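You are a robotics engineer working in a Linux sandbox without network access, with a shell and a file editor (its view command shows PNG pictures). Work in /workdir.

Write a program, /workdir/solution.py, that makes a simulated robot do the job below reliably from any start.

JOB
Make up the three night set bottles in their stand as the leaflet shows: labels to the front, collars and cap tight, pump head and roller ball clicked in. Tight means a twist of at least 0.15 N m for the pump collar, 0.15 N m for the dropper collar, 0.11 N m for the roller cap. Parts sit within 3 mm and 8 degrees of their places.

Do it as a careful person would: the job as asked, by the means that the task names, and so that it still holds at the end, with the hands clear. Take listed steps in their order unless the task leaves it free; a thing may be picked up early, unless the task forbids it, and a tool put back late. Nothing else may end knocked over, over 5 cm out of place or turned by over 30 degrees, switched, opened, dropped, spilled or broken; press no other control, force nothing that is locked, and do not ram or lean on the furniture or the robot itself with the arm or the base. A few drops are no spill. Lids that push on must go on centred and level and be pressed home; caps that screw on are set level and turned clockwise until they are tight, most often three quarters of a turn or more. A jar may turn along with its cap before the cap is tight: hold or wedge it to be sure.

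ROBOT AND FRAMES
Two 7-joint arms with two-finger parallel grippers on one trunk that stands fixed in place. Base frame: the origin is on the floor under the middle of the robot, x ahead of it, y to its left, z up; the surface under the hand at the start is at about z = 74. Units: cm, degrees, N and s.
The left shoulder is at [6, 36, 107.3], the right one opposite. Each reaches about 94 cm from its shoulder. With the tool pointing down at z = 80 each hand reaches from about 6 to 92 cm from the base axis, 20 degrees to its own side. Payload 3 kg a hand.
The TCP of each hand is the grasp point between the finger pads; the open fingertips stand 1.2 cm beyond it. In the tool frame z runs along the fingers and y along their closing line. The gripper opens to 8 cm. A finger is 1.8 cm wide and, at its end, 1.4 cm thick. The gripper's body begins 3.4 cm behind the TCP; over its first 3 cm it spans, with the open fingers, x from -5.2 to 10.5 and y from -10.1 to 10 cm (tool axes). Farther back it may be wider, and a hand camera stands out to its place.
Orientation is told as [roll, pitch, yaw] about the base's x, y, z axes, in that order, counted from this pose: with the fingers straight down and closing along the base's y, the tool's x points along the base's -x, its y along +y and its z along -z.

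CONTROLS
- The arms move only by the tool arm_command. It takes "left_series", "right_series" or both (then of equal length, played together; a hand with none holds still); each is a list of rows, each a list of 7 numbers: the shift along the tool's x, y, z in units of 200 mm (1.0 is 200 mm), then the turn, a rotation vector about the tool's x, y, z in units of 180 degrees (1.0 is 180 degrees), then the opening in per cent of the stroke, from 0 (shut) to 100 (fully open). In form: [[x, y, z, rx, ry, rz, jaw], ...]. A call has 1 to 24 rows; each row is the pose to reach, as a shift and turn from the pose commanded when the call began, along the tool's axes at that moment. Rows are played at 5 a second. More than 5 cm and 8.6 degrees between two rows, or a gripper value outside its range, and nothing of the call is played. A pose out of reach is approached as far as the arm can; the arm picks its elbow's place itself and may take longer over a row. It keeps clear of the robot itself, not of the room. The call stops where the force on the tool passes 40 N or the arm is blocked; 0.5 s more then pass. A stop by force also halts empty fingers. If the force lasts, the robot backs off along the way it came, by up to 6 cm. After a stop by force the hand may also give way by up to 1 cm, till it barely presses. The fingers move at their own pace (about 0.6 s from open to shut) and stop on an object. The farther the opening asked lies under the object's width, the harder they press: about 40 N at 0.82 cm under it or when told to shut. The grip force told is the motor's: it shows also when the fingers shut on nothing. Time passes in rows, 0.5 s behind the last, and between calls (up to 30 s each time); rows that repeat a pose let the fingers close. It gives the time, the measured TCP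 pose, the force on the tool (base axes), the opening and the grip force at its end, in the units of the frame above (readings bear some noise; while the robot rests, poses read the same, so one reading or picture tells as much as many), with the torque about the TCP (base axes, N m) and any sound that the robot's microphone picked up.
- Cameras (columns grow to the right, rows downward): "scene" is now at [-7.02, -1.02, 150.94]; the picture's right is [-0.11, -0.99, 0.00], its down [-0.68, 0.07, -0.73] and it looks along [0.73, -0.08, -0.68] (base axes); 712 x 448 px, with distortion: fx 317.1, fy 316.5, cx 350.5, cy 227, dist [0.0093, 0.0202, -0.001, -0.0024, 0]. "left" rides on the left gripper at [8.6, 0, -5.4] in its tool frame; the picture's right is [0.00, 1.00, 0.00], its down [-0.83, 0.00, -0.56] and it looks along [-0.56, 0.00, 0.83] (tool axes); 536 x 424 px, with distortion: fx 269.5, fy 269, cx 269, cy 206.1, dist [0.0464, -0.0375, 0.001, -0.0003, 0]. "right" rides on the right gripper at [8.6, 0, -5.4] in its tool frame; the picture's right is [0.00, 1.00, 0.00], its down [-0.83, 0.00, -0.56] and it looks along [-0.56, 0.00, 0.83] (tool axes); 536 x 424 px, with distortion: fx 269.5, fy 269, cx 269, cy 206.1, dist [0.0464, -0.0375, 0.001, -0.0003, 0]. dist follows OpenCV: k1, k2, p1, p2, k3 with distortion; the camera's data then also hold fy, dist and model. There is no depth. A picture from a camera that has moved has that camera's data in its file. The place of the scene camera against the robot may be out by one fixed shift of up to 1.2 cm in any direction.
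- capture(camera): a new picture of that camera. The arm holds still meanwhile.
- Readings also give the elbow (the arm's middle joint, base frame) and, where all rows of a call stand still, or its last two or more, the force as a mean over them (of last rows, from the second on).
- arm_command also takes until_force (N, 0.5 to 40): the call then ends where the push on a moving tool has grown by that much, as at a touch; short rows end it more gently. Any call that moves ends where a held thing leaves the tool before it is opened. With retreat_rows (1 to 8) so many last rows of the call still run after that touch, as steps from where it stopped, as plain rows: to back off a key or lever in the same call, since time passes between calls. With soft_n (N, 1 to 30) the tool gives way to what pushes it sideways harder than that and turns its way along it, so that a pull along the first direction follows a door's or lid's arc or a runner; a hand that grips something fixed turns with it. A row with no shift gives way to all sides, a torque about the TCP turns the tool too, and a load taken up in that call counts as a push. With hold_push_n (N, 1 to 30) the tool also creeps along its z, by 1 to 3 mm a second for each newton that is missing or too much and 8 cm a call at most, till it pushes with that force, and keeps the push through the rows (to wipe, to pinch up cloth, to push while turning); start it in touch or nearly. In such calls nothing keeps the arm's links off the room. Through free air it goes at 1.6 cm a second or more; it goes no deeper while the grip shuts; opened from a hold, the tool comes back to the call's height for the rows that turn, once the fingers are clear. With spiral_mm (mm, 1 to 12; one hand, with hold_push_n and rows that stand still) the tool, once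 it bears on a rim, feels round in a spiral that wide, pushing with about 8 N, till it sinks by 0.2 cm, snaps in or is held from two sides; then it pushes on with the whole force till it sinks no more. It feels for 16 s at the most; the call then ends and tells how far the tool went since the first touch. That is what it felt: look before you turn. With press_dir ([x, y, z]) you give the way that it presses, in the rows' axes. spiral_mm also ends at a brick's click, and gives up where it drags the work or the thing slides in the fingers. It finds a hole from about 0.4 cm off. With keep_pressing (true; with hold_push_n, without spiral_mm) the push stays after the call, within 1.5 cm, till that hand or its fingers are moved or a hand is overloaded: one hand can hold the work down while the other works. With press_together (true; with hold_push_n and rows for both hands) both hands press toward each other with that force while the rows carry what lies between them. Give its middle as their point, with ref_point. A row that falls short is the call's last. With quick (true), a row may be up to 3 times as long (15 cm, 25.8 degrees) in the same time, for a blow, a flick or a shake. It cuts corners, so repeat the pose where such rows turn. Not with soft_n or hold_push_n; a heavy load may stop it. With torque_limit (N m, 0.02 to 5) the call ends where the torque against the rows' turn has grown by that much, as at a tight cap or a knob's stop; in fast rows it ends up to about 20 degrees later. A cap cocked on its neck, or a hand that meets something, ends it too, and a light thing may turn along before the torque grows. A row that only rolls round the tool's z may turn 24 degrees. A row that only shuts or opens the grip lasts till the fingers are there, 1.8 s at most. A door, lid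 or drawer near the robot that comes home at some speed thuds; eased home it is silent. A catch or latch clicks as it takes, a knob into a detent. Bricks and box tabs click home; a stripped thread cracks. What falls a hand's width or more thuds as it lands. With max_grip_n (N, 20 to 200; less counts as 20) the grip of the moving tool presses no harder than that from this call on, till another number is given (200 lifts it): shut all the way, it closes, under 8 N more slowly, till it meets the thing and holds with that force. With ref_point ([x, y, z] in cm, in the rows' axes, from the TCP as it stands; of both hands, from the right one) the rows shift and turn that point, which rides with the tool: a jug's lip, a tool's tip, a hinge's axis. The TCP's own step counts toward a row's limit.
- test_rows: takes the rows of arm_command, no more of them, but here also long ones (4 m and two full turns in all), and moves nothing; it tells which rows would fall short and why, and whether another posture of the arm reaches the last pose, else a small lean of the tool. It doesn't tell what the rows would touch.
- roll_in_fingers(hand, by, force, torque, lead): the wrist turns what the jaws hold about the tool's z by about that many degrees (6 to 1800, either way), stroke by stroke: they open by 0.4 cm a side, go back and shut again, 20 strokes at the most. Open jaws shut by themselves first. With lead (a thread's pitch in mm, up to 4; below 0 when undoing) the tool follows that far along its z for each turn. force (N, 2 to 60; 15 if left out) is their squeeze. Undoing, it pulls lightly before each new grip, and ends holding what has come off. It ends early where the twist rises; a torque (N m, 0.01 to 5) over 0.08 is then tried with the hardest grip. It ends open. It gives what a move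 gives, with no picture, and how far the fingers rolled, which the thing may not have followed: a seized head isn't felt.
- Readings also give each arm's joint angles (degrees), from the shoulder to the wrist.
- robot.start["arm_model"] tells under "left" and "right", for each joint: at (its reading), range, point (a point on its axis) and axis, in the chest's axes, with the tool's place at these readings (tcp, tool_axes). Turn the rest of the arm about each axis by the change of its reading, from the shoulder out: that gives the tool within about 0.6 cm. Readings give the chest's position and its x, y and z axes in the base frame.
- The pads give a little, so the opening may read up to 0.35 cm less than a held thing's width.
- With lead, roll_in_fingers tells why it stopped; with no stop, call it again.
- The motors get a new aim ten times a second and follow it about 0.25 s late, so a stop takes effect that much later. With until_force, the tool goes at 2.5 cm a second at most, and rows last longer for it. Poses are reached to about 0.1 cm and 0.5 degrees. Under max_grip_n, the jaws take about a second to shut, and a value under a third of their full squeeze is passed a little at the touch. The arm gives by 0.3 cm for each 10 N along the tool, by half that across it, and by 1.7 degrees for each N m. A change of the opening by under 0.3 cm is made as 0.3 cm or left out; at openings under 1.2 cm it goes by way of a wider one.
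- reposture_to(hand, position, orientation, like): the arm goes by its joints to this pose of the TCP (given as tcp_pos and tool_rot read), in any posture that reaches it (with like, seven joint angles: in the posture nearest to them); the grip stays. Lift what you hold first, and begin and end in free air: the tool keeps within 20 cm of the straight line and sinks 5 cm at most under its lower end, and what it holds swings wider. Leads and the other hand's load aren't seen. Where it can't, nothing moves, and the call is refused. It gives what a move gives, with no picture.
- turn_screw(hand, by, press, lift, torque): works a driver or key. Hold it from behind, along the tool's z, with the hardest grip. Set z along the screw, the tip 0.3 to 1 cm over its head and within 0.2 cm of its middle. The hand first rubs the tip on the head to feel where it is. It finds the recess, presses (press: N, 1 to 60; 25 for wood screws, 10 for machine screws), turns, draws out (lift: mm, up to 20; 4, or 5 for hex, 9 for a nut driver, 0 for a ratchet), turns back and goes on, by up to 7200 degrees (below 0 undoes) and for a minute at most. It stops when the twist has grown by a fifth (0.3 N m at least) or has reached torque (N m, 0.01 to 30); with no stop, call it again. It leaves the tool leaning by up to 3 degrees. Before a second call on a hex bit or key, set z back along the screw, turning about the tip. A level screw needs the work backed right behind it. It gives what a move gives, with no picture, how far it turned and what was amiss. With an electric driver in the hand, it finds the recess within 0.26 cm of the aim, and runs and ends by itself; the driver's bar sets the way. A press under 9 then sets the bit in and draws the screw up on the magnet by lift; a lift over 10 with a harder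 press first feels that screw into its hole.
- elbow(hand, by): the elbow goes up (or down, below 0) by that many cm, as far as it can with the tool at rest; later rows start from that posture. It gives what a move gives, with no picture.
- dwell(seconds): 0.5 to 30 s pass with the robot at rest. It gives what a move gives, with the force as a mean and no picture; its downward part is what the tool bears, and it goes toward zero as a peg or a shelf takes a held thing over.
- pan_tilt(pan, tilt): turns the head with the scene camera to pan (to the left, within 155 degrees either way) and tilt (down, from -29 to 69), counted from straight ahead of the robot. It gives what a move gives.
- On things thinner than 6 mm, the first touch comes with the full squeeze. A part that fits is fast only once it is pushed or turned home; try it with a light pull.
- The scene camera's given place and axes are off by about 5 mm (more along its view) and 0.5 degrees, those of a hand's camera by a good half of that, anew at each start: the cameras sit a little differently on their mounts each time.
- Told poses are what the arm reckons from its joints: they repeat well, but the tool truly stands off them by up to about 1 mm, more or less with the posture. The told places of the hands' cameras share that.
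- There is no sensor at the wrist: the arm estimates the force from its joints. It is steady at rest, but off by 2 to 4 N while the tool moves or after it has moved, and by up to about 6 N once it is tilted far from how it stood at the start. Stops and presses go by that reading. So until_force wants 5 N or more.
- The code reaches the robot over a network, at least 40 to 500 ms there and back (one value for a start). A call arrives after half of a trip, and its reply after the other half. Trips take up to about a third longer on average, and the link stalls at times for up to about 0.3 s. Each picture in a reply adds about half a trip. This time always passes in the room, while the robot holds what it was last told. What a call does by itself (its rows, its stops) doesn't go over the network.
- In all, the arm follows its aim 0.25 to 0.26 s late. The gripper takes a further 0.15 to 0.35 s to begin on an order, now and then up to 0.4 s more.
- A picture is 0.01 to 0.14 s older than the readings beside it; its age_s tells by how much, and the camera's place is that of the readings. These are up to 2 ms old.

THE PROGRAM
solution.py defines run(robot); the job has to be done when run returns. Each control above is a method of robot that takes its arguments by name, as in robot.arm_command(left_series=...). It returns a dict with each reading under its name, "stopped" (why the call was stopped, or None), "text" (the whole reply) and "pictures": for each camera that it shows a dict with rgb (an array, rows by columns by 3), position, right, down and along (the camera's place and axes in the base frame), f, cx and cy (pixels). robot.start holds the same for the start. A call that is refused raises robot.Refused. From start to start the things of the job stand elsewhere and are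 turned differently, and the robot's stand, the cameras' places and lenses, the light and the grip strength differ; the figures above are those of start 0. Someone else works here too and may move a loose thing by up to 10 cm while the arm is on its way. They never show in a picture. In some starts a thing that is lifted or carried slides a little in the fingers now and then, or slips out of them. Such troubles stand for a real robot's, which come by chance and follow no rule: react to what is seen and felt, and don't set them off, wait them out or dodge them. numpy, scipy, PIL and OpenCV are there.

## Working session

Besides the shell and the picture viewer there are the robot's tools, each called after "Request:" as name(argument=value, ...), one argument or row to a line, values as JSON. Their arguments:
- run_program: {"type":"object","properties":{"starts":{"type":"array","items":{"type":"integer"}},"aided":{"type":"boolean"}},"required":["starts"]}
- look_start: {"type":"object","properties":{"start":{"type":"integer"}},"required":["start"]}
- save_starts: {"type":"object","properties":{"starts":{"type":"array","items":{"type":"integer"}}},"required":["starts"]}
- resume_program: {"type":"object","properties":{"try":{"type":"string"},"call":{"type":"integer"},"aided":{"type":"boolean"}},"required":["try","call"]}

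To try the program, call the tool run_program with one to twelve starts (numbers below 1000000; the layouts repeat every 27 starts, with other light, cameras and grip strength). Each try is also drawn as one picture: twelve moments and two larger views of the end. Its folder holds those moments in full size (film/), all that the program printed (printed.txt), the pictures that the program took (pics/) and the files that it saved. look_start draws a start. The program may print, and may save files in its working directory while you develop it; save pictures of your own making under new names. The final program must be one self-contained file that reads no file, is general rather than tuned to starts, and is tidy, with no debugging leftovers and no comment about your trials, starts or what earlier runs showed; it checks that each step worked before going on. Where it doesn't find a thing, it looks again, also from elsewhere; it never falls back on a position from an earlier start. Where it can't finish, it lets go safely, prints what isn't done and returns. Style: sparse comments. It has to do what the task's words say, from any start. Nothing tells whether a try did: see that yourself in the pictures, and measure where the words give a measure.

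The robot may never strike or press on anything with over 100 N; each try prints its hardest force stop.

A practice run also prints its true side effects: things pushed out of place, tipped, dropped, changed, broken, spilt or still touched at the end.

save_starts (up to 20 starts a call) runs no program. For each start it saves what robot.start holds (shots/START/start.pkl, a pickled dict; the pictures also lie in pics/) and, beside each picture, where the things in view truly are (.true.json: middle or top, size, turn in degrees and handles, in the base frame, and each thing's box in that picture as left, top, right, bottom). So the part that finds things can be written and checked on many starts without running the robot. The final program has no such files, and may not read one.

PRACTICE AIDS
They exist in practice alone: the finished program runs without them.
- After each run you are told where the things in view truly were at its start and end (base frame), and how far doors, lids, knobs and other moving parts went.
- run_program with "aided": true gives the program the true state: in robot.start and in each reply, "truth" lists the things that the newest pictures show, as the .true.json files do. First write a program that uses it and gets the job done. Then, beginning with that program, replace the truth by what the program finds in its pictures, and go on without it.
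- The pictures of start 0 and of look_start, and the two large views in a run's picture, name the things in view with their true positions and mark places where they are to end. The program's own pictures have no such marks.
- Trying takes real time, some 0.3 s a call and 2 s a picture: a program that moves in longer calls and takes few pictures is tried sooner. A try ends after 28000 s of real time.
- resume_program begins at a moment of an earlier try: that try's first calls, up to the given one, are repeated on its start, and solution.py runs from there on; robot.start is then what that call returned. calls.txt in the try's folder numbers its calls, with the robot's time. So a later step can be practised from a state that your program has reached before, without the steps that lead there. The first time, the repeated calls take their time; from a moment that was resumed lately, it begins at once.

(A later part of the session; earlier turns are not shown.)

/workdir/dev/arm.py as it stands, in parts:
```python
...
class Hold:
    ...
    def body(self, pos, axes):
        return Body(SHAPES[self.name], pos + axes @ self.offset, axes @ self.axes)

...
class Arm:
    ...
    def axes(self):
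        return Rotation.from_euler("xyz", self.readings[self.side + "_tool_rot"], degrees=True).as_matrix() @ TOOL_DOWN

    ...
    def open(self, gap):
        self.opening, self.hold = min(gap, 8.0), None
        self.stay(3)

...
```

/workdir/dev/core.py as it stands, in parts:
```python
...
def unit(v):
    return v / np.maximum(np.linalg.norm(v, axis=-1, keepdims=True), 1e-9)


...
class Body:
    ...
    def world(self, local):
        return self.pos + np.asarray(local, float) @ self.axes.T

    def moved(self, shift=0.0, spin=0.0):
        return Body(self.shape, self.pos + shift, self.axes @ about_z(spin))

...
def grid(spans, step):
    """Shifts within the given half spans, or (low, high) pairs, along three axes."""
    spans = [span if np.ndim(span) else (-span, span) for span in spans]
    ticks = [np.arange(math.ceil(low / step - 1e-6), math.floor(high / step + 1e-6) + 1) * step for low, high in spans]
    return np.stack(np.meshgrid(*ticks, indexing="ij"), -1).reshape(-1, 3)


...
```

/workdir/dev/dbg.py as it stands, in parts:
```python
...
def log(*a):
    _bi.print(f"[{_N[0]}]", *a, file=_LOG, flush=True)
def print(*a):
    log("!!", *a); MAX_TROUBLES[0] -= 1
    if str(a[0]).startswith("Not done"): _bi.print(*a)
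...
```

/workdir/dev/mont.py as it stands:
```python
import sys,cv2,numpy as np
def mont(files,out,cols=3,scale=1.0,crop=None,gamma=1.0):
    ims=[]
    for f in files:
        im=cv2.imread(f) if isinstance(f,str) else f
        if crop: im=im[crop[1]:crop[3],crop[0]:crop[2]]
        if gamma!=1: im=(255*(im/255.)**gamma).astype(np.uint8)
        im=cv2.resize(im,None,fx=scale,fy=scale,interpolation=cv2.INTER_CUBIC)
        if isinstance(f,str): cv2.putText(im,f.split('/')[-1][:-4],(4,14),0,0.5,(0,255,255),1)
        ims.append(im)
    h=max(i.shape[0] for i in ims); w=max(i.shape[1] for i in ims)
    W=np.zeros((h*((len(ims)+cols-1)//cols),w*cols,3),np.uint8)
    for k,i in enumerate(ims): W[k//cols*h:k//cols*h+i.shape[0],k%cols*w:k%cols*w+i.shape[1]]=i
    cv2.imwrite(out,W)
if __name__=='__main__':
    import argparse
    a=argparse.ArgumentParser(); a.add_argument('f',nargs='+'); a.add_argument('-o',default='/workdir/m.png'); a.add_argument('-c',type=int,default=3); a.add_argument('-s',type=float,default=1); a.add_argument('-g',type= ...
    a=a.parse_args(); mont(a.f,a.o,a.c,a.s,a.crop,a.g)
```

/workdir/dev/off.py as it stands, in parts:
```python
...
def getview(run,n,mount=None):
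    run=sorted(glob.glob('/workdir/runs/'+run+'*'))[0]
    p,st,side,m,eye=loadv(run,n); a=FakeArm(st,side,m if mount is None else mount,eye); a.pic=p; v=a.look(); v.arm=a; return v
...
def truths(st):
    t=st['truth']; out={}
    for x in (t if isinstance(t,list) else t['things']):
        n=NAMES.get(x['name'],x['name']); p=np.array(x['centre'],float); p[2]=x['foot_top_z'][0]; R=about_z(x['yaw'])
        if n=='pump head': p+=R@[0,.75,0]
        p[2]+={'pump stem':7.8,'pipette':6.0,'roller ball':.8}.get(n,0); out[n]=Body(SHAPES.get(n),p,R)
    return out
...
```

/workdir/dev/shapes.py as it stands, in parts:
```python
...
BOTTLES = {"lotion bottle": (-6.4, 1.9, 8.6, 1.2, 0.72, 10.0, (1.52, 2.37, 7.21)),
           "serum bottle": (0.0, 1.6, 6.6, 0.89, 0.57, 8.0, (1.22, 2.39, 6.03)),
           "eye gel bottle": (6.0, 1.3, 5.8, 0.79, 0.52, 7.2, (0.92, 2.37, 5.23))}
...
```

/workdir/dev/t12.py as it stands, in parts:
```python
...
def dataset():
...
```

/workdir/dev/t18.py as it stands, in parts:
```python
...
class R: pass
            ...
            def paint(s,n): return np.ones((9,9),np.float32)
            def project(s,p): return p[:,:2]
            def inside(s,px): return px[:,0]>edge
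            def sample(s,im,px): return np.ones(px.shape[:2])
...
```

```bash
cd /workdir; cat dev/core.py; cat dev/off.py dev/t20.py dev/lv.py; grep -av "^\[[0-9]*\]   " runs/068_start34/log.txt | sed -n 40,70p | cut -c1-200; nproc
```

```text
import copy
import math
from collections import namedtuple
from functools import cached_property

import numpy as np
import cv2
from scipy.spatial.transform import Rotation

UP = np.array([0.0, 0.0, 1.0])
TOOL_DOWN = np.diag([-1.0, 1.0, -1.0])
TABLE = 74.0

# Colours as log(R/G), log(B/G): the table's wood as a camera sees it, the others against that wood, with their spreads.
WOOD = np.array([0.12, -0.32, 4.85], np.float32)
PAINTS = {"wood": (0.0, 0.0, 0.05, 0.08), "teal": (-0.38, 0.34, 0.08, 0.06), "grey": (-0.1, 0.235, 0.055, 0.065),
          "pink": (0.29, 0.34, 0.08, 0.07), "brown": (0.39, -0.3, 0.09, 0.2), "green": (-0.62, -0.04, 0.2, 0.09),
          "gold": (0.12, -0.64, 0.06, 0.16), "crimson": (0.55, 0.45, 0.08, 0.07)}


def turn(rotvec):
    return cv2.Rodrigues(np.radians(np.asarray(rotvec, float)))[0]


def about_z(angle):
    return turn(UP * angle)


def unit(v):
    return v / np.maximum(np.linalg.norm(v, axis=-1, keepdims=True), 1e-9)


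def apart(a, b):
    return math.hypot(a[0] - b[0], a[1] - b[1])


def wrap(angle):
    return (angle + 180) % 360 - 180


class Shape:
    """Edges and opaque solids of a thing, in its own frame.

    An edge sample with a radius stands for the silhouette of a rod of that radius."""

    def __init__(self):
        self.points, self.tangents, self.radii = np.zeros((0, 3)), np.zeros((0, 3)), np.zeros(0)
        self.boxes, self.rods, self.spots = [], [], []

    def spot(self, paint, points, weight=1.0):
        """Points that show this paint from above; with a weight under 0, points that don't."""
        self.spots.append((paint, np.array(points, float), weight))

    @cached_property
    def surface(self):
        u = unit(np.cross(self.tangents, np.eye(3)[np.abs(self.tangents).argmin(1)])) * self.radii[:, None]
        v = np.cross(self.tangents, u)
        points = np.vstack([self.points + u * math.cos(a) + v * math.sin(a) for a in np.arange(4) * np.pi / 4])
        return points[np.unique(np.round(points / 0.2), axis=0, return_index=True)[1]]

    @cached_property
    def bounds(self):
        return np.array([self.surface.min(0), self.surface.max(0)])

    def edge(self, points, tangents, radius):
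        for r in (radius, -radius) if radius else (0,):
            self.points = np.vstack([self.points, points])
            self.tangents = np.vstack([self.tangents, np.broadcast_to(tangents, points.shape)])
            self.radii = np.r_[self.radii, np.full(len(points), r)]

    def line(self, a, b, radius=0, step=0.2):
        a, b = np.array(a, float), np.array(b, float)
        n = max(2, int(np.linalg.norm(b - a) / step + 0.37))
        self.edge(a + (b - a) * ((np.arange(n) + 0.5) / n)[:, None], unit(b - a), radius)

    def loop(self, corners, radius=0, step=0.2):
        for a, b in zip(corners, corners[1:] + corners[:1]):
            self.line(a, b, radius, step)

    def ring(self, r, z, radius=0, at=(0, 0), n=32):
        self.edge(circle(r, z, n) + (*at, 0), np.cross(UP, circle(1, 0, n)), radius)

    def rod(self, r, z0, z1, at=(0, 0), rims=(True, True), step=0.15):
        self.line((*at, z0 + 0.05), (*at, z1 - 0.05), r, step)
        for z, drawn in zip((z0, z1), rims):
            if drawn:
                self.ring(r, z, at=at)
        self.rods.append((*at, r, z0, z1))

    def block(self, low, high, r, step=0.25):
        """A box whose edges are rounded by r."""
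        low, high = np.array(low, float), np.array(high, float)
        ends = np.array([low + r, high - r])
        for axis in range(3):
            for i, j in ((0, 0), (0, 1), (1, 0), (1, 1)):
                a, b = ends.copy()
                u, v = (axis + 1) % 3, (axis + 2) % 3
                a[u] = b[u] = ends[i, u]
                a[v] = b[v] = ends[j, v]
                self.line(a, b, r, step)
            lo, hi = ends.copy()
            lo[axis], hi[axis] = low[axis], high[axis]
            self.boxes.append((lo, hi))


def circle(r, z, n=8):
    a = np.arange(n) * 2 * np.pi / n
    return np.c_[r * np.cos(a), r * np.sin(a), np.full(n, z)]


def rectangle(x0, x1, y0, y1, z):
    return [(x0, y0, z), (x1, y0, z), (x1, y1, z), (x0, y1, z)]


def front_rectangle(half, y, z0, z1):
    return [(-half, y, z0), (half, y, z0), (half, y, z1), (-half, y, z1)]


class Body:
    def __init__(self, shape, pos, axes):
        self.shape, self.pos, self.axes = shape, np.array(pos, float), np.array(axes, float)

    def world(self, local):
        return self.pos + np.asarray(local, float) @ self.axes.T

    def moved(self, shift=0.0, spin=0.0):
        return Body(self.shape, self.pos + shift, self.axes @ about_z(spin))

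    @property
    def yaw(self):
        return math.degrees(math.atan2(self.axes[1, 0], self.axes[0, 0]))

    @property
    def tilt(self):
        return math.degrees(math.acos(min(self.axes[2, 2], 1)))

    def outline(self, eye):
        s = self.shape
        points, tangents = self.world(s.points), s.tangents @ self.axes.T
        to_eye = eye - points
        to_eye -= tangents * (to_eye * tangents).sum(1, keepdims=True)
        sine = np.clip(np.abs(s.radii) / np.maximum(np.linalg.norm(to_eye, axis=1), 1e-6), 0, 1)
        to_eye = unit(to_eye)
        side = np.cross(tangents, to_eye) * (s.radii * np.sqrt(1 - sine ** 2))[:, None]
        return points + side + to_eye * (np.abs(s.radii) * sine)[:, None], tangents

    def hides(self, points, eye, margin):
        """Which points this body, grown by margin, covers as seen from eye."""
        start = (points - self.pos) @ self.axes
        way = (eye - points) @ self.axes
        way[np.abs(way) < 1e-9] = 1e-9
        hidden = np.zeros(len(points), bool)
        for low, high in self.shape.boxes:
            a, b = (low - margin - start) / way, (high + margin - start) / way
            hidden |= np.maximum(np.minimum(a, b).max(1), 0) < np.minimum(np.maximum(a, b).min(1), 1)
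        flat = (way[:, :2] ** 2).sum(1)
        for x, y, r, z0, z1 in self.shape.rods:
            offset = start[:, :2] - (x, y)
            mid = -(offset * way[:, :2]).sum(1) / flat
            half = np.sqrt(np.maximum(mid ** 2 - ((offset ** 2).sum(1) - (r + margin) ** 2) / flat, 0))
            a, b = (z0 - margin - start[:, 2]) / way[:, 2], (z1 + margin - start[:, 2]) / way[:, 2]
            enter = np.maximum(np.maximum(mid - half, np.minimum(a, b)), 0)
            hidden |= enter < np.minimum(np.minimum(mid + half, np.maximum(a, b)), 1)
        return hidden


class View:
    """A picture with its camera; mount is the camera's shift (cm) and turn (degrees) in its own axes."""

    def __init__(self, picture, mount, blockers=()):
        self.rgb = np.ascontiguousarray(picture["rgb"])
        self.told_eye = np.array(picture["position"], float)
        u, _, vt = np.linalg.svd(np.array([picture[k] for k in ("right", "down", "along")], float))
        self.told_axes = u @ vt
        self.focal = np.array([picture["f"], picture.get("fy", picture["f"])], float)
        self.centre = np.array([picture["cx"], picture["cy"]], float)
        self.dist = np.array(picture.get("dist", np.zeros(5)), float)
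        self.size = np.array(self.rgb.shape[1::-1])
        self.blockers = list(blockers)
        self.tone = cv2.GaussianBlur(np.sqrt(self.rgb.astype(np.float32) + 10), (0, 0), 0.6)
        self.slopes, self.paints = {}, {}
        self.mount(mount)

    def mount(self, mount):
        self.eye = self.told_eye + mount[:3] @ self.told_axes
        self.axes = turn(mount[3:]) @ self.told_axes

    def bare(self):
        view = copy.copy(self)
        view.blockers = []
        return view

    def project(self, points):
        p = (points - self.eye) @ self.axes.T
        depth = np.maximum(p[..., 2], 1e-3)
        x, y = np.clip(p[..., 0] / depth, -1.6, 1.6), np.clip(p[..., 1] / depth, -1.2, 1.2)
        k1, k2, p1, p2, k3 = self.dist
        r2 = x * x + y * y
        gain = 1 + r2 * (k1 + r2 * (k2 + r2 * k3))
        bent = np.stack([x * gain + 2 * p1 * x * y + p2 * (r2 + 2 * x * x),
                         y * gain + 2 * p2 * x * y + p1 * (r2 + 2 * y * y)], -1)
        bent[(p[..., 2] < 1) | (r2 > 2.2)] = 9
        return bent * self.focal + self.centre

    def rays(self, pixels):
        pixels = (np.asarray(pixels, float).reshape(-1, 1, 2) - self.centre) / self.focal
        flat = cv2.undistortPoints(pixels, np.eye(3), self.dist)[:, 0]
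        return np.c_[flat, np.ones(len(flat))] @ self.axes

    def on_level(self, pixels, z):
        rays = self.rays(pixels)
        return self.eye + rays * ((z - self.eye[2]) / np.minimum(rays[:, 2:], -1e-3))

    def inside(self, pixels, border=3):
        return ((pixels > border) & (pixels < self.size - 1 - border)).all(-1)

    def sample(self, image, pixels):
        grid = pixels.reshape(len(pixels), -1, 2).astype(np.float32)
        values = cv2.remap(image, grid, None, cv2.INTER_LINEAR, borderMode=cv2.BORDER_REPLICATE)
        return values.reshape(pixels.shape[:-1] + image.shape[2:])

    def paint(self, name):
        """For each pixel, how likely it is to show this paint."""
        if not self.paints:
            red, green, blue = np.log(cv2.GaussianBlur(self.rgb.astype(np.float32), (0, 0), 0.7) + 6).transpose(2, 0, 1)
            tint = np.dstack([red - green, blue - green, green])
            table = self.project(grid(((55, 100), 50, 0), 0.7) + TABLE * UP)
            table = tint[tuple(table[self.inside(table)].astype(int).T[::-1])]
            wood = table[(np.abs(table - WOOD) < (0.14, 0.15, 1.2)).all(1)]
            u, v, light = (tint - (np.median(wood, 0) if len(wood) > 60 else WOOD)).transpose(2, 0, 1)
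            fits = {key: np.exp(-0.5 * (((u - u0) / su) ** 2 + ((v - v0) / sv) ** 2)) for key, (u0, v0, su, sv) in PAINTS.items()}
            total = sum(fits.values()) + 0.03
            self.paints.update({key: value / total for key, value in fits.items()})
            grey = self.paints["grey"]
            self.paints.update(white=grey * np.clip((light + 1.3) / 0.7, 0, 1), silver=grey * np.clip((light + 2.0) / 0.5, 0, 1),
                               black=np.clip((-1.3 - light) / 0.4, 0, 1) * np.clip(2 * grey + 0.3, 0, 1))
        return self.paints[name]

    def paint_score(self, body, shifts):
        """How well the body's paint would match the picture at each shift."""
        score = np.zeros(len(shifts))
        for paint, points, weight in body.shape.spots:
            for part in np.array_split(np.arange(len(shifts)), len(shifts) // 20000 + 1):
                pixels = self.project(body.world(points) + shifts[part, None])
                score[part] += weight * (self.sample(self.paint(paint), pixels) * self.inside(pixels, 0)).mean(1)
        return score

    def edges_of(self, body, others=()):
        """Indices, pixels and normals of the body's edge samples that are in plain sight."""
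        points, tangents = body.outline(self.eye)
        pixels = self.project(points)
        along = (self.project(points + 0.02 * tangents) - pixels) / 0.02
        scale = self.focal[0] / np.linalg.norm(points - self.eye, axis=1)
        seen = self.inside(pixels) & (np.linalg.norm(along, axis=1) > 0.3 * scale)
        seen &= ~body.hides(points, self.eye, -0.012)
        for other in others:
            if other is not body:
                seen &= ~other.hides(points, self.eye, -0.012)
        for blocker in self.blockers:
            if blocker.shape is not body.shape:
                seen &= ~blocker.hides(points, self.eye, 0.1)
        index = np.flatnonzero(seen)
        return index, pixels[index], unit(along[index]) @ np.array([[0, 1.0], [-1, 0]])

    def edge_score(self, body, shifts, blur=1.0, others=(), most=160):
        """How well the body's edges would lie on the picture's at each shift, and how many were tried."""
        if blur not in self.slopes:
            smooth = cv2.GaussianBlur(self.tone, (0, 0), blur)
            gx, gy = (cv2.Sobel(smooth, -1, k, 1 - k, scale=(0.6 + blur) / 8) for k in (1, 0))
            self.slopes[blur] = np.dstack([(gx * gx - gy * gy).sum(2), (2 * gx * gy).sum(2)])
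        index, _, normals = self.edges_of(body, others)
        count = len(index)
        if count < 5:
            return np.zeros(len(shifts)), 0
        some = np.unique(np.linspace(0, count - 1, most).astype(int))
        (nx, ny), points = normals[some].T, body.outline(self.eye)[0][index[some]]
        scores = []
        for part in np.array_split(shifts, len(shifts) // 2000 + 1):
            pixels = self.project(points + part[:, None])
            slope = self.sample(self.slopes[blur], pixels)
            across = np.sqrt(np.maximum(slope[..., 0] * (nx * nx - ny * ny) + slope[..., 1] * 2 * nx * ny, 0))
            scores.append((across / (across + 0.6) * self.inside(pixels)).mean(1))
        return np.concatenate(scores), count

    def nearest_edges(self, pixels, normals, reach):
        """Offset along each normal to the likeliest edge within reach, and that edge's strength."""
        steps = np.arange(-reach - 1.5, reach + 1.6, 0.5)
        line = pixels[:, None] + normals[:, None] * steps[:, None]
        sideways = normals[:, None, ::-1] * (1, -1)
        profile = sum(self.sample(self.tone, line + k * sideways) for k in (-1, 0, 1)) / 3
        slope = np.linalg.norm(profile[:, 2:] - profile[:, :-2], axis=2)
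        left, mid, right = slope[:, :-2], slope[:, 1:-1], slope[:, 2:]
        steps = steps[2:-2]
        score = np.where((mid >= left) & (mid > right), np.minimum(mid, 1.5) * np.exp(-(steps / reach) ** 2), 0)
        pick = np.arange(len(pixels)), score.argmax(1)
        left, mid, right = left[pick], mid[pick], right[pick]
        offset = steps[pick[1]] + 0.25 * (right - left) / np.maximum(2 * mid - left - right, 1e-6)
        return offset, np.where(score[pick] > 0, mid, 0)


def adjust(place, spread, pairs, others=(), reaches=(6, 4, 3, 2, 2, 1.5)):
    """Moves the parameters that place() applies till the bodies' edges lie on those in the views.

    Returns the parameters and the share of the edge samples that were matched."""
    spread = np.asarray(spread, float)
    x = np.zeros(len(spread))
    share = 0.0
    for reach in reaches:
        place(x)
        found = []
        for view, body in pairs:
            index, pixels, normals = view.edges_of(body, others)
            if len(index):
                offset, strength = view.nearest_edges(pixels, normals, reach)
                found.append((view, body, index, pixels, normals, offset, strength))
        if not found:
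            return x, 0.0
        offset = np.concatenate([f[5] for f in found])
        trust = np.clip((np.concatenate([f[6] for f in found]) - 0.15) / 0.5, 0, 1)
        slopes = np.zeros((len(offset), len(x)))
        for k, step in enumerate(np.eye(len(x)) * 1e-3):
            place(x + step)
            slopes[:, k] = np.concatenate([((view.project(body.outline(view.eye)[0][index]) - pixels) * normals).sum(1)
                                           for view, body, index, pixels, normals, _, _ in found]) / 1e-3
        change = np.zeros(len(x))
        for _ in range(6):
            weight = trust / (1 + ((offset - slopes @ change) / (0.3 * reach)) ** 2) ** 2
            change = np.linalg.solve(slopes.T @ (slopes * weight[:, None]) + np.diag(spread ** -2),
                                     slopes.T @ (weight * offset) - x / spread ** 2)
        x = x + change
        share = float(np.mean((np.abs(offset - slopes @ change) < 0.8) * trust))
    place(x)
    return x, share


def grid(spans, step):
    """Shifts within the given half spans, or (low, high) pairs, along three axes."""
    spans = [span if np.ndim(span) else (-span, span) for span in spans]
    ticks = [np.arange(math.ceil(low / step - 1e-6), math.floor(high / step + 1e-6) + 1) * step for low, high in spans]
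    return np.stack(np.meshgrid(*ticks, indexing="ij"), -1).reshape(-1, 3)


def scores_at(pairs, shifts, blur=1.0, others=()):
    tried = [view.edge_score(body, shifts, blur, others) for view, body in pairs]
    return sum(score * count for score, count in tried) / max(sum(count for _, count in tried), 1)
# offline loader of program parts
import pickle,glob,os,sys,time
exec(''.join(open('/workdir/dev/'+f).read() for f in FILES))
from lv import loadv
from mont import mont
np.set_printoptions(suppress=True,linewidth=200,precision=3)
class FakeArm(Arm):
    def __init__(s,st,side,mount=None,eye=(8.6,0,-5.4)): s.hold=None; s.readings=st; s.side=side; s.sign=1 if side=='left' else -1; s.mount=np.zeros(6) if mount is None else mount; s.eye_in_tool=np.array(eye)
    def call(s,c,**k): return {'pictures':{s.side:s.pic}}
def getview(run,n,mount=None):
    run=sorted(glob.glob('/workdir/runs/'+run+'*'))[0]
    p,st,side,m,eye=loadv(run,n); a=FakeArm(st,side,m if mount is None else mount,eye); a.pic=p; v=a.look(); v.arm=a; return v
def oldview(f,side,mount=None):
    p,tr,st=pickle.load(open(f,'rb')); st['truth']=tr; a=FakeArm(st,side,mount); a.pic=p; v=a.look(); v.arm=a; return v
NAMES={'bottle stand':'stand','dropper pipette':'pipette'}
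def truths(st):
    t=st['truth']; out={}
    for x in (t if isinstance(t,list) else t['things']):
        n=NAMES.get(x['name'],x['name']); p=np.array(x['centre'],float); p[2]=x['foot_top_z'][0]; R=about_z(x['yaw'])
        if n=='pump head': p+=R@[0,.75,0]
        p[2]+={'pump stem':7.8,'pipette':6.0,'roller ball':.8}.get(n,0); out[n]=Body(SHAPES.get(n),p,R)
    return out
def draw(view,bodies,others=(),scale=3,crop=None,gamma=.7):
    im=(255*(view.rgb[...,::-1]/255.)**gamma).astype(np.uint8)
    im=cv2.resize(im,None,fx=scale,fy=scale,interpolation=cv2.INTER_CUBIC); allp=[np.zeros((0,2))]
    for b in bodies:
        i,px,n=view.edges_of(b,others); allp.append(px)
        for q in px: cv2.circle(im,tuple(np.round(((q+.5)*scale-.5)*8).astype(int)),6,(0,255,255),-1,cv2.LINE_AA,3)
    if crop:
        a=np.vstack(allp); c=(a.min(0)+a.max(0))/2 if len(a) else view.size/2
        x,y=np.clip(c-np.array(crop)/2,0,view.size-crop).astype(int)
        im=im[y*scale:(y+crop[1])*scale,x*scale:(x+crop[0])*scale]
    return cv2.rotate(im,cv2.ROTATE_180)
src=open('t12.py').read().split("def circle")[0]
exec(src)
import inspect
code=open('find.py').read(); code=code[code.index("def turn_label_right"):code.index("def holder_of")].replace("body.axes = sides[int(np.argmax(evidence))].axes","return np.round(evidence,2)")
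exec(code)
for tag,V,T,sc in dataset():
    print(tag,*[f"{n[:3]} {turn_label_right(n,T[n],V['left' if T[n].pos[1]>T['stand'].pos[1] else 'right'][:3])}" for n in BOTTLES])
for run,ns in (('052_start3',(19,21,23)),('052_start3',(35,37)),('052_start3',(61,63))):
    V=[getview(run,n) for n in ns]; T=truths(V[-1].arm.readings); print(ns,turn_label_right('lotion bottle',T['lotion bottle'],V))
import sys,pickle,glob,numpy as np,cv2
from mont import mont
def loadv(run,n):
    p,st,side,mount,eye=pickle.load(open(f'{run}/v{n:04d}.pkl','rb')); p['rgb']=cv2.imdecode(p['rgb'],1); return p,st,side,mount,eye
if __name__=='__main__':
    import argparse
    a=argparse.ArgumentParser(); a.add_argument('run'); a.add_argument('n',nargs='+',type=int); a.add_argument('-c',type=int,default=4); a.add_argument('-s',type=float,default=1.5); a.add_argument('-g',type=float,default=.65); a.add_argument('--crop',type=int,nargs=4,default=[130,40,410,330]); a.add_argument('-o',default='/workdir/m.png')
    a=a.parse_args(); run=sorted(glob.glob('/workdir/runs/'+a.run+'*'))[0]; ims=[]
    for n in a.n:
        im=cv2.rotate(loadv(run,n)[0]['rgb'][...,::-1],cv2.ROTATE_180)[a.crop[1]:a.crop[3],a.crop[0]:a.crop[2]].copy(); cv2.putText(im,str(n),(3,12),0,.4,(0,255,255)); ims.append(im)
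    mont(ims,a.o,a.c,a.s,gamma=a.g)
[84] -- inspect lotion bottle lotion  [66.07  1.35 74.8 ] e[-0.03 -0.05  0.  ] eyaw 0.6 tilt 0.0/0 fit[0.67]
[84] -- sits lotion bottle True miss [ 0.1  -0.08  0.02] [66.08  1.35 74.78] e[-0.02 -0.05 -0.02] eyaw 0.8 tilt 0.0/0 fit[0.69]
[84] == fit_part serum bottle
[89] -- track_stand True [66.08 -4.97 73.96] e[ 0.08  0.03 -0.04] eyaw 0.6 tilt 0.0/0 fit[0.69]
[89] -- inspect serum bottle 
[93] -- measure serum bottle [ 81.34 -30.23  74.32] e[ 0.04 -0.03 -0.08] eyaw 0.2 tilt 0.0/0 fit[0.59] like[0.39]
[95] -- still_there serum bottle True fit[0.61]
[100] -- pick serum bottle right yaw 80 pitch -12 gap 3.2
[103] -- check_load serum bottle False [66.03 -5.03 79.76] e[ 0.03 -0.03 -0.14] eyaw 0.5 tilt 0.0/0 fit[0.84]
[103] -- still_there stand True fit[0.93]
[108] -- lower serum bottle left -0.05 [-0.    0.01 -0.05]
[115] -- track_stand True [66.06 -4.97 73.95] e[ 0.06  0.03 -0.05] eyaw 0.5 tilt 0.0/0 fit[0.74]
[115] -- inspect serum bottle serum b [66.05 -4.98 74.79] e[-0.05 -0.08 -0.01] eyaw 0.5 tilt 0.3/0 fit[0.7]
[115] -- sits serum bottle False miss [-0.01 -0.02  0.07] [66.05 -4.99 74.82] e[-0.05 -0.09  0.02] eyaw -89.5 tilt 0.3/0 fit[0.7]
[115] !! the serum bottle doesn't sit right
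[115] == let_go
[115] == fit_part serum bottle
[119] -- measure serum bottle [66.08 -5.   74.84] e[-0.02 -0.1   0.04] eyaw -88.7 tilt 0.3/0 fit[0.74] like[0.41]
[121] -- still_there serum bottle True fit[0.68]
[126] -- pick serum bottle right yaw 91 pitch 0 gap 3.2
[126] == put_down
[129] -- check_load serum bottle False [ 79.78 -29.16  79.39] e[-0.02  0.04  0.09] eyaw -89.5 tilt 0.2/0 fit[0.75]
[134] -- lower serum bottle left 0.09 [-0.01 -0.01  0.09]
[142] -- track_stand True [66.08 -4.96 73.97] e[ 0.08  0.04 -0.03] eyaw 0.4 tilt 0.0/0 fit[0.65]
[142] -- inspect serum bottle 
[146] -- measure serum bottle [ 79.65 -29.22  74.42] e[ 0.05 -0.12  0.02] eyaw -89.7 tilt 0.2/0 fit[0.54] like[0.35]
[148] -- still_there serum bottle True fit[0.85]
[152] -- pick serum bottle right yaw 90 pitch -12 gap 3.2
[155] -- check_load serum bottle False [66.08 -4.98 79.84] e[-0.02 -0.08  0.04] eyaw -89.7 tilt 0.2/0 fit[0.62]
[155] -- still_there stand True fit[0.89]
[159] -- lower serum bottle left 0.01 [-0.01 -0.04  0.01]
2
```

```bash
cd /workdir/dev; ls ../runs/068_start34/v011* ../runs/068_start16/v01[01]*; grep -a "sits serum" ../runs/068_start16/log.txt | head -2; python3 lv.py 068_start34 113 115 117 119 -c 2 -s 1.2 --crop 0 0 536 424
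```

```text
../runs/068_start16/v0102.pkl
../runs/068_start16/v0113.pkl
../runs/068_start16/v0115.pkl
../runs/068_start16/v0118.pkl
../runs/068_start34/v0113.pkl
../runs/068_start34/v0115.pkl
../runs/068_start34/v0117.pkl
../runs/068_start34/v0119.pkl
[115] -- sits serum bottle False miss [ 0.   -0.04  0.23] [70.39  1.1  75.06] e[ 0.09 -0.1   0.26] eyaw -90.1 tilt 0.8/0 fit[0.64]
[253] -- sits serum bottle False miss [ 0.14 -0.08  0.13] [70.51  1.15 74.92] e[ 0.21 -0.05  0.12] eyaw -179.8 tilt 1.5/0 fit[0.66]
```

View /workdir/m.png

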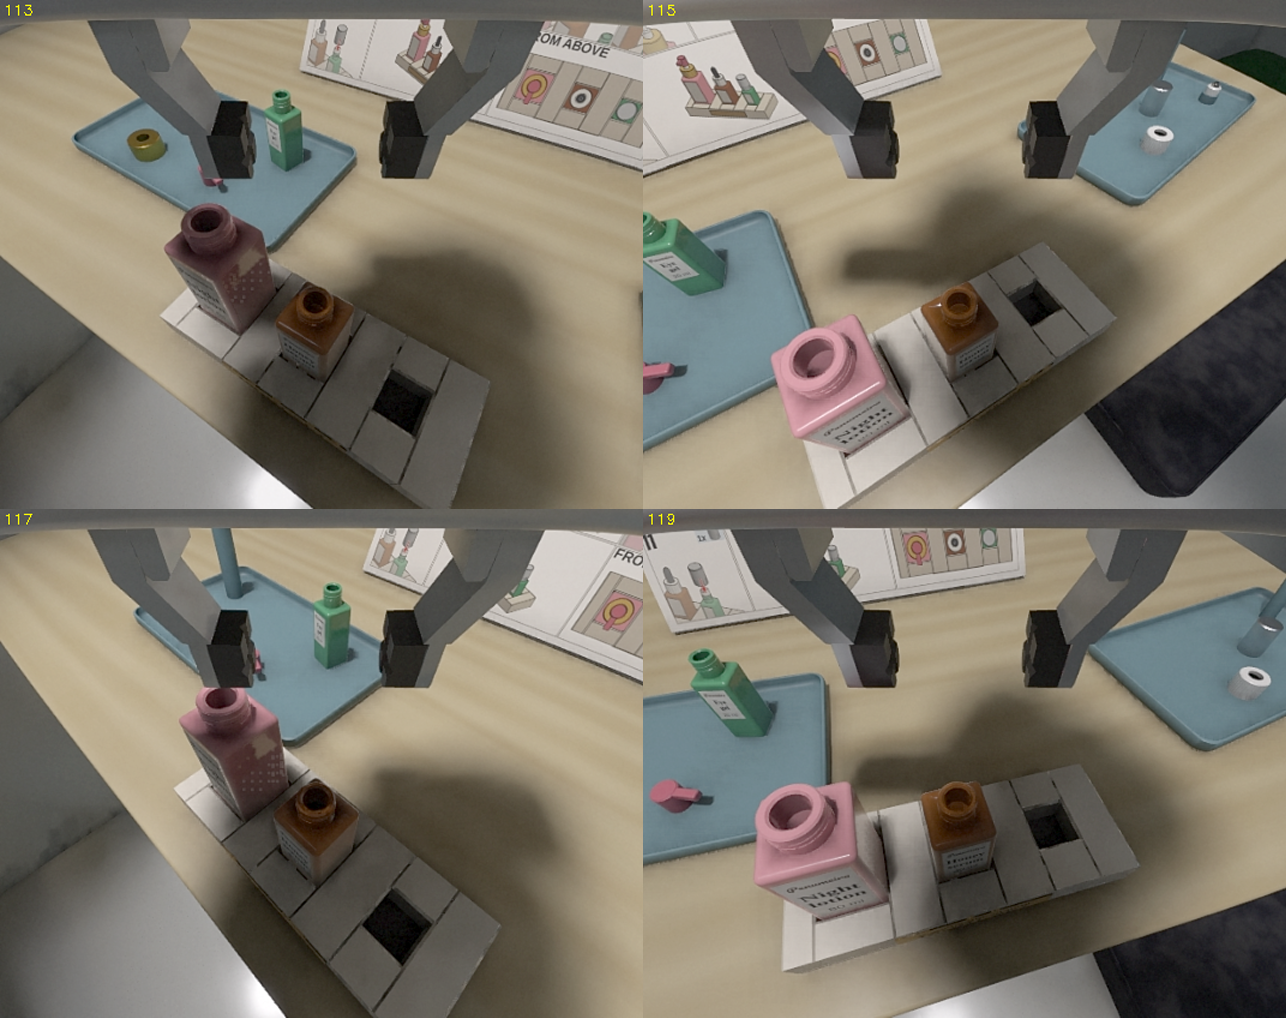

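```bash
cd /workdir/dev; cat t12.py | head -20; cat > t22.py <<'E'
src=open('t12.py').read().split("def circle")[0]
exec(src)
def ev(name, body, views, paint, lo=0.1):
    _, half, *_, (width, foot, top) = BOTTLES[name]
    label = grid((0.8, 0, (lo, 0.9)), 0.1) * (width, 0, top - foot) + (0, -half, foot)
    out=[]
    for side in [body.moved(spin=90 * k) for k in range(4)]:
        points, total, weight = side.world(label), 0.0, 0.05
        for view in views:
            pixels = view.project(points)[:, None]
            if view.inside(pixels).all():
                facing = max(-unit(view.eye - points.mean(0)) @ side.axes[:, 1] - 0.1, 0)
                total, weight = total + facing * (view.sample(view.paint(paint), pixels).mean() - 0.1), weight + facing
        out.append(total / weight)
    return np.round(out,2)
for tag,V,T,sc in dataset():
    print(tag,*[f"{n[:3]} {ev(n,T[n],V['left' if T[n].pos[1]>T['stand'].pos[1] else 'right'][:3],'grey')}" for n in BOTTLES])
import re
for run in ('068_start3/','068_start34/','068_start16/','068_start21/'):
    L=open('/workdir/runs/'+run+'log.txt',errors='ignore').read()
    for n,name in re.findall(r"\[(\d+)\] -- sits (\w+ (?:gel )?bottle)",L)[:5]:
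        caps=[int(f[-8:-4]) for f in sorted(glob.glob('/workdir/runs/'+run+'v*.pkl')) if int(f[-8:-4])<=int(n)][-2:]
        V=[getview(run,k) for k in caps]; T=truths(V[-1].arm.readings)
        print(run,n,name,ev(name,T[name],V,'grey'),ev(name,T[name],V,'white'),ev(name,T[name],V,'grey',.5))
E
sed -i "s#glob.glob('/workdir/runs/'+run+'\*')#glob.glob('/workdir/runs/'+(run[:-1] if run.endswith('/') else run+'*'))#" off.py; python3 t22.py
```

```text
FILES=['core.py','shapes.py','arm.py','calib.py','find.py','bench.py','job.py']
exec(open('off.py').read())
import re
def dataset():
    for run in sorted(glob.glob('/workdir/runs/051_start*')):
        ns=sorted(int(f[-8:-4]) for f in glob.glob(run+'/v*.pkl')); tag=run.split('/')[-1]
        m={l.split()[2]:np.array(l.split('[')[2].split(']')[0].split(),float) for l in open(run+'/log.txt') if 'CALIB' in l}
        V={'right':[getview(tag,n,m['right']) for n in ns[1:7]],'left':[getview(tag,n,m['left']) for n in ns[7:13]]}
        T={}
        for v in V['left']+V['right']: T.update(truths(v.arm.readings))
        p=loadv(run,ns[0])[0]
        yield tag,V,T,View(p,np.zeros(6))
def circle(r,z,n=8): a=np.arange(n)*2*np.pi/n; return np.c_[r*np.cos(a),r*np.sin(a),np.full(n,z)]
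if __name__=='__main__':
    P={n:np.vstack([circle(b[1]*1.1,b[2]-.1)[1::2],circle((b[3]+b[4])/2,b[5]-.1,4)]) for n,b in BOTTLES.items()}
    P.update({'pump collar':circle(1.1,1.7),'dropper collar':circle(.95,1.75),'roller cap':circle(.7,3.15),'pump head':circle(.5,1.7),'pump stem':np.vstack([circle(.8,.2),[[0,0,z] for z in (.6,1,1.4,2)]]),'pipette':np.array([[0,0,z] for z in (.5,1,1.5,2,2.5,2.8)]),'roller ball':np.vstack([circle(.55,.85),[[0,0,1.2]]]),
      'stand':np.array([[x,y,2.8] for x in (-9,-3,3,9) for y in (-3,0,3)]),'left serum tray':np.array([[x,y,.4] for x in (-11,-4,0,4,11) for y in (-6.5,0)]),'right serum tray':np.array([[x,y,.4] for x in (-11,-4,0,4,11) for y in (-6.5,0)])})
    S={n:[] for n in P}; S['table']=[]
    for tag,V,T,sc in dataset():
        out=[]
051_start27 lot [ 0.71 -0.08  0.   -0.08] ser [0.81 0.48 0.   0.  ] eye [ 0.62  0.    0.   -0.09]
051_start29 lot [ 0.77 -0.08  0.   -0.08] ser [0.8  0.25 0.   0.  ] eye [ 0.71 -0.04  0.   -0.09]
051_start34 lot [ 0.81 -0.08  0.   -0.08] ser [0.8  0.59 0.   0.  ] eye [ 0.69 -0.03  0.   -0.09]
051_start37 lot [ 0.8  -0.08  0.   -0.07] ser [0.82 0.41 0.   0.  ] eye [ 0.65 -0.05  0.   -0.09]
051_start39 lot [ 0.76 -0.08  0.   -0.07] ser [0.8  0.45 0.   0.  ] eye [ 0.58 -0.03  0.   -0.09]
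051_start44 lot [ 0.74 -0.08  0.   -0.08] ser [0.81 0.41 0.   0.  ] eye [ 0.62 -0.04  0.   -0.09]
051_start45 lot [ 0.75 -0.08  0.   -0.08] ser [0.8  0.66 0.   0.  ] eye [ 0.64 -0.04  0.   -0.09]
051_start48 lot [ 0.78 -0.08  0.   -0.06] ser [0.77 0.06 0.   0.  ] eye [ 0.62 -0.06  0.   -0.09]
051_start50 lot [ 0.76 -0.08  0.   -0.08] ser [0.79 0.31 0.   0.  ] eye [ 0.62 -0.04  0.   -0.09]
051_start51 lot [ 0.75 -0.08  0.   -0.08] ser [0.8 0.3 0.  0. ] eye [ 0.56 -0.04  0.   -0.09]
068_start3/ 58 lotion bottle [ 0.66  0.    0.   -0.03] [ 0.66  0.    0.   -0.03] [ 0.68  0.    0.   -0.04]
068_start3/ 89 serum bottle [ 0.46 -0.04  0.    0.17] [ 0.39 -0.05  0.    0.17] [ 0.4  -0.04  0.    0.22]
068_start3/ 124 eye gel bottle [0.72 0.01 0.   0.  ] [ 0.72 -0.02  0.    0.  ] [ 0.72 -0.06  0.    0.  ]
068_start34/ 84 lotion bottle [ 0.66  0.    0.   -0.07] [ 0.43  0.    0.   -0.07] [ 0.67  0.    0.   -0.07]
068_start34/ 115 serum bottle [ 0.73 -0.04  0.    0.  ] [-0.02 -0.04  0.    0.  ] [ 0.74 -0.04  0.    0.05]
068_start34/ 166 serum bottle [ 0.19  0.    0.   -0.08] [ 0.01  0.    0.   -0.08] [ 0.16  0.    0.04 -0.08]
068_start34/ 220 serum bottle [ 0.73 -0.03  0.    0.04] [ 0.   -0.03  0.    0.04] [ 0.74 -0.03  0.    0.09]
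068_start34/ 274 serum bottle [ 0.15  0.    0.   -0.08] [-0.    0.    0.   -0.08] [ 0.1   0.    0.03 -0.08]
068_start16/ 84 lotion bottle [0.64 0.   0.   0.01] [0.62 0.   0.   0.01] [0.65 0.   0.   0.  ]
068_start16/ 115 serum bottle [ 0.   -0.04  0.    0.14] [-0.03 -0.04  0.    0.14] [-0.01 -0.04  0.    0.2 ]
068_start16/ 253 serum bottle [ 0.06  0.    0.17 -0.02] [ 0.03  0.    0.16 -0.02] [ 0.11  0.    0.18 -0.  ]
068_start16/ 306 serum bottle [ 0.    0.12 -0.02 -0.01] [ 0.    0.11 -0.03 -0.01] [ 0.    0.11 -0.   -0.01]
068_start16/ 383 serum bottle [ 0.04 -0.01 -0.    0.  ] [ 0.   -0.01 -0.    0.  ] [ 0.02  0.01 -0.    0.  ]
068_start21/ 95 lotion bottle [ 0.66  0.    0.   -0.07] [ 0.55  0.    0.   -0.07] [ 0.67  0.    0.   -0.07]
068_start21/ 128 serum bottle [ 0.69 -0.02  0.    0.23] [ 0.04 -0.03  0.    0.23] [ 0.68 -0.03  0.    0.23]
068_start21/ 184 serum bottle [ 0.24  0.    0.26 -0.08] [ 0.03  0.    0.26 -0.08] [ 0.27  0.    0.28 -0.08]
068_start21/ 237 serum bottle [ 0.    0.2  -0.07 -0.03] [ 0.    0.2  -0.08 -0.04] [ 0.    0.19 -0.07 -0.03]
068_start21/ 289 serum bottle [ 0.17 -0.06 -0.02  0.  ] [ 0.15 -0.08 -0.03  0.  ] [ 0.12 -0.07 -0.02  0.  ]
```

```bash
cd /workdir/dev; cat > t23.py <<'E'
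src=open('t12.py').read().split("def circle")[0]
exec(src)
import re
ims=[]
def patch(name, side, view, n=(40,56)):
    _, half, *_, (width, foot, top) = BOTTLES[name]
    x,z=np.meshgrid(np.linspace(-half,half,n[0]),np.linspace(top+.5,foot-.5,n[1]))
    pts=side.world(np.c_[x.ravel(),np.full(x.size,-half),z.ravel()])
    facing=-unit(view.eye - pts.mean(0)) @ side.axes[:, 1]
    return view.sample(view.rgb,view.project(pts).reshape(n[1],n[0],2)),facing
def row(name,body,V):
    out=[]
    for k in range(4):
        c=[patch(name,body.moved(spin=90*k),v) for v in V]; p,f=max(c,key=lambda x:x[1])
        if f>.12:
            p=cv2.resize(np.ascontiguousarray(p[...,::-1]),None,fx=2,fy=2); cv2.putText(p,f"{k} {f:.2f}",(1,10),0,.35,(0,255,255)); out.append(p)
    return out
for tag,V,T,sc in list(dataset())[:6]:
    for n in BOTTLES: ims+=row(n,T[n],V['left' if T[n].pos[1]>T['stand'].pos[1] else 'right'][:3])
for run in ('068_start3/','068_start34/','068_start16/','068_start21/'):
    L=open('/workdir/runs/'+run+'log.txt',errors='ignore').read()
    for n,name in re.findall(r"\[(\d+)\] -- sits (\w+ (?:gel )?bottle)",L)[:3]:
        caps=[int(f[-8:-4]) for f in sorted(glob.glob('/workdir/runs/'+run+'v*.pkl')) if int(f[-8:-4])<=int(n)][-2:]
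        V=[getview(run,k) for k in caps]; T=truths(V[-1].arm.readings); ims+=row(name,T[name],V)
mont(ims,'/workdir/m.png',14,1,gamma=.7)
E
python3 t23.py
```

```text
(no output)
```

View /workdir/m.png

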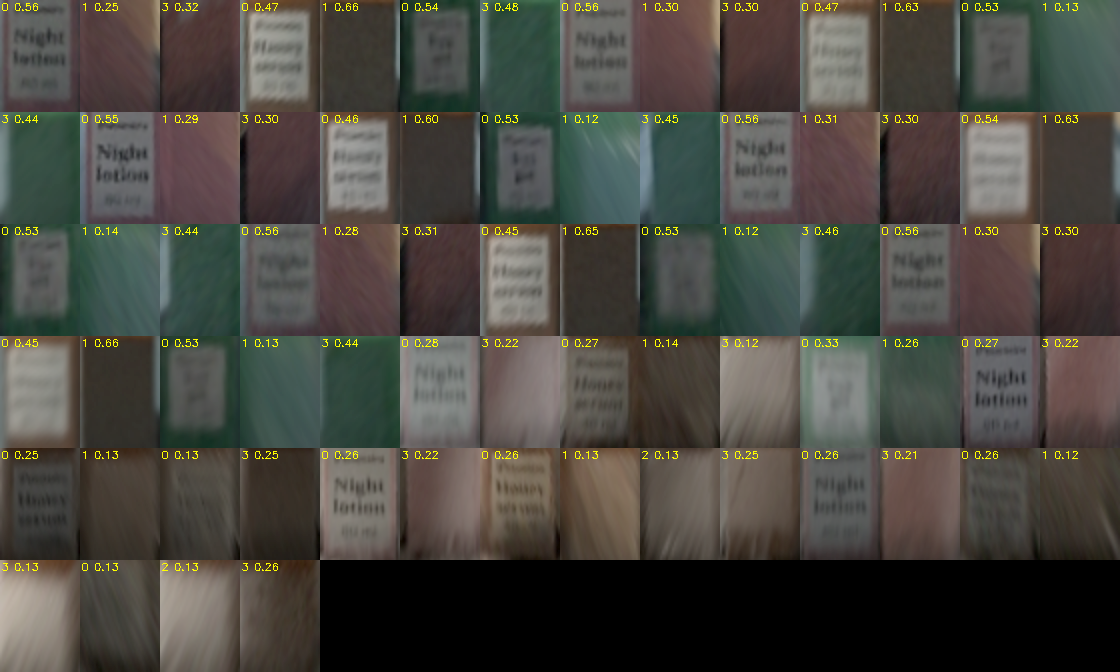

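```bash
cd /workdir/dev; cat > t22.py <<'E'
src=open('t12.py').read().split("def circle")[0]
exec(src)
def ev(name, body, views):
    _, half, *_, (width, foot, top) = BOTTLES[name]
    x, z = np.meshgrid(np.linspace(-0.55, 0.55, 15) * width, np.linspace(foot + 0.3, top - 0.2, 32))
    label = np.dstack([x, np.full_like(x, -half), z])
    out=[]
    for side in [body.moved(spin=90 * k) for k in range(4)]:
        points, total, weight = side.world(label), 0.0, 0.05
        for view in views:
            pixels = view.project(points)
            if view.inside(pixels).all():
                facing = max(-unit(view.eye - points.mean((0,1))) @ side.axes[:, 1] - 0.1, 0)
                lines = np.log(view.sample(view.tone, pixels).mean((1, 2)))
                lines -= np.polyval(np.polyfit(z[:, 0], lines, 3), z[:, 0])
                total, weight = total + facing * lines.std(), weight + facing
        out.append(total / weight)
    return np.round(np.array(out)*1000).astype(int)
for tag,V,T,sc in dataset():
    print(tag,*[f"{n[:3]} {ev(n,T[n],V['left' if T[n].pos[1]>T['stand'].pos[1] else 'right'][:3])}" for n in BOTTLES])
import re
for run in ('068_start3/','068_start34/','068_start16/','068_start21/'):
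    L=open('/workdir/runs/'+run+'log.txt',errors='ignore').read()
    for n,name in re.findall(r"\[(\d+)\] -- (?:sits|measure) (\w+ (?:gel )?bottle)",L)[:7]:
        caps=[int(f[-8:-4]) for f in sorted(glob.glob('/workdir/runs/'+run+'v*.pkl')) if int(f[-8:-4])<=int(n)][-2:]
        V=[getview(run,k) for k in caps]; T=truths(V[-1].arm.readings)
        print(run,n,name,T[name].pos,ev(name,T[name],V))
E
python3 t22.py
```

```text
051_start27 lot [46  2  0  7] ser [41  4  0  0] eye [15  0  0  4]
051_start29 lot [44  1  0  5] ser [24  4  0  0] eye [9 0 0 1]
051_start34 lot [60  1  0  4] ser [31  3  0  0] eye [18  1  0  3]
051_start37 lot [44  2  0  3] ser [23  2  0  0] eye [15  0  0  2]
051_start39 lot [30  3  0  6] ser [39  3  0  0] eye [11  1  0  5]
051_start44 lot [38  2  0  3] ser [18  2  0  0] eye [12  0  0  3]
051_start45 lot [41  1  0  4] ser [27  2  0  0] eye [13  1  0  2]
051_start48 lot [44  2  0  4] ser [10  4  0  0] eye [9 1 0 2]
051_start50 lot [38  2  0  3] ser [37  2  0  0] eye [12  0  0  1]
051_start51 lot [35  2  0  5] ser [16  3  0  0] eye [15  0  0  6]
068_start3/ 37 lotion bottle [76.  34.5 74.4] [27  0  0  2]
068_start3/ 58 lotion bottle [73.4 10.6 74.8] [21  0  0  3]
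068_start3/ 68 serum bottle [ 77.2 -14.7  74.4] [37  7  0  0]
068_start3/ 89 serum bottle [72.9  4.2 74.8] [24  2  0  0]
068_start3/ 101 eye gel bottle [76.  24.  74.4] [10  0  0  1]
068_start3/ 124 eye gel bottle [72.4 -1.8 74.8] [7 6 0 0]
068_start34/ 63 lotion bottle [82.1 19.4 74.4] [56  0  0  1]
068_start34/ 84 lotion bottle [66.1  1.4 74.8] [48  0  0  5]
068_start34/ 93 serum bottle [ 81.3 -30.2  74.4] [36  1  0  0]
068_start34/ 115 serum bottle [66.1 -4.9 74.8] [22  2  0  0]
068_start34/ 119 serum bottle [66.1 -4.9 74.8] [31  1  0  0]
068_start34/ 146 serum bottle [ 79.6 -29.1  74.4] [17  0  0  2]
068_start34/ 166 serum bottle [66.1 -4.9 74.8] [2 0 0 2]
068_start16/ 60 lotion bottle [76.  29.5 74.4] [42  0  0  1]
068_start16/ 84 lotion bottle [70.   7.6 74.8] [36  0  0  3]
068_start16/ 93 serum bottle [ 76.1 -20.   74.4] [39  2  0  0]
068_start16/ 115 serum bottle [70.3  1.2 74.8] [22  1  0  1]
068_start16/ 120 serum bottle [70.3  1.2 74.8] [31  0  0  3]
068_start16/ 134 serum bottle [70.3  1.2 74.8] [28  0  0  2]
068_start16/ 228 serum bottle [77.8 28.1 74.4] [0 0 6 1]
068_start21/ 70 lotion bottle [83.4 22.8 74.4] [29  0  0  1]
068_start21/ 95 lotion bottle [66.9  2.  74.8] [25  0  0  2]
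068_start21/ 104 serum bottle [ 80.7 -25.1  74.4] [19  6  0  0]
068_start21/ 128 serum bottle [66.9 -4.4 74.8] [12  1  0  2]
068_start21/ 132 serum bottle [66.9 -4.4 74.8] [17  1  0  0]
068_start21/ 159 serum bottle [ 79.3 -23.9  74.4] [9 0 0 5]
068_start21/ 184 serum bottle [66.9 -4.4 74.8] [2 0 2 3]
```

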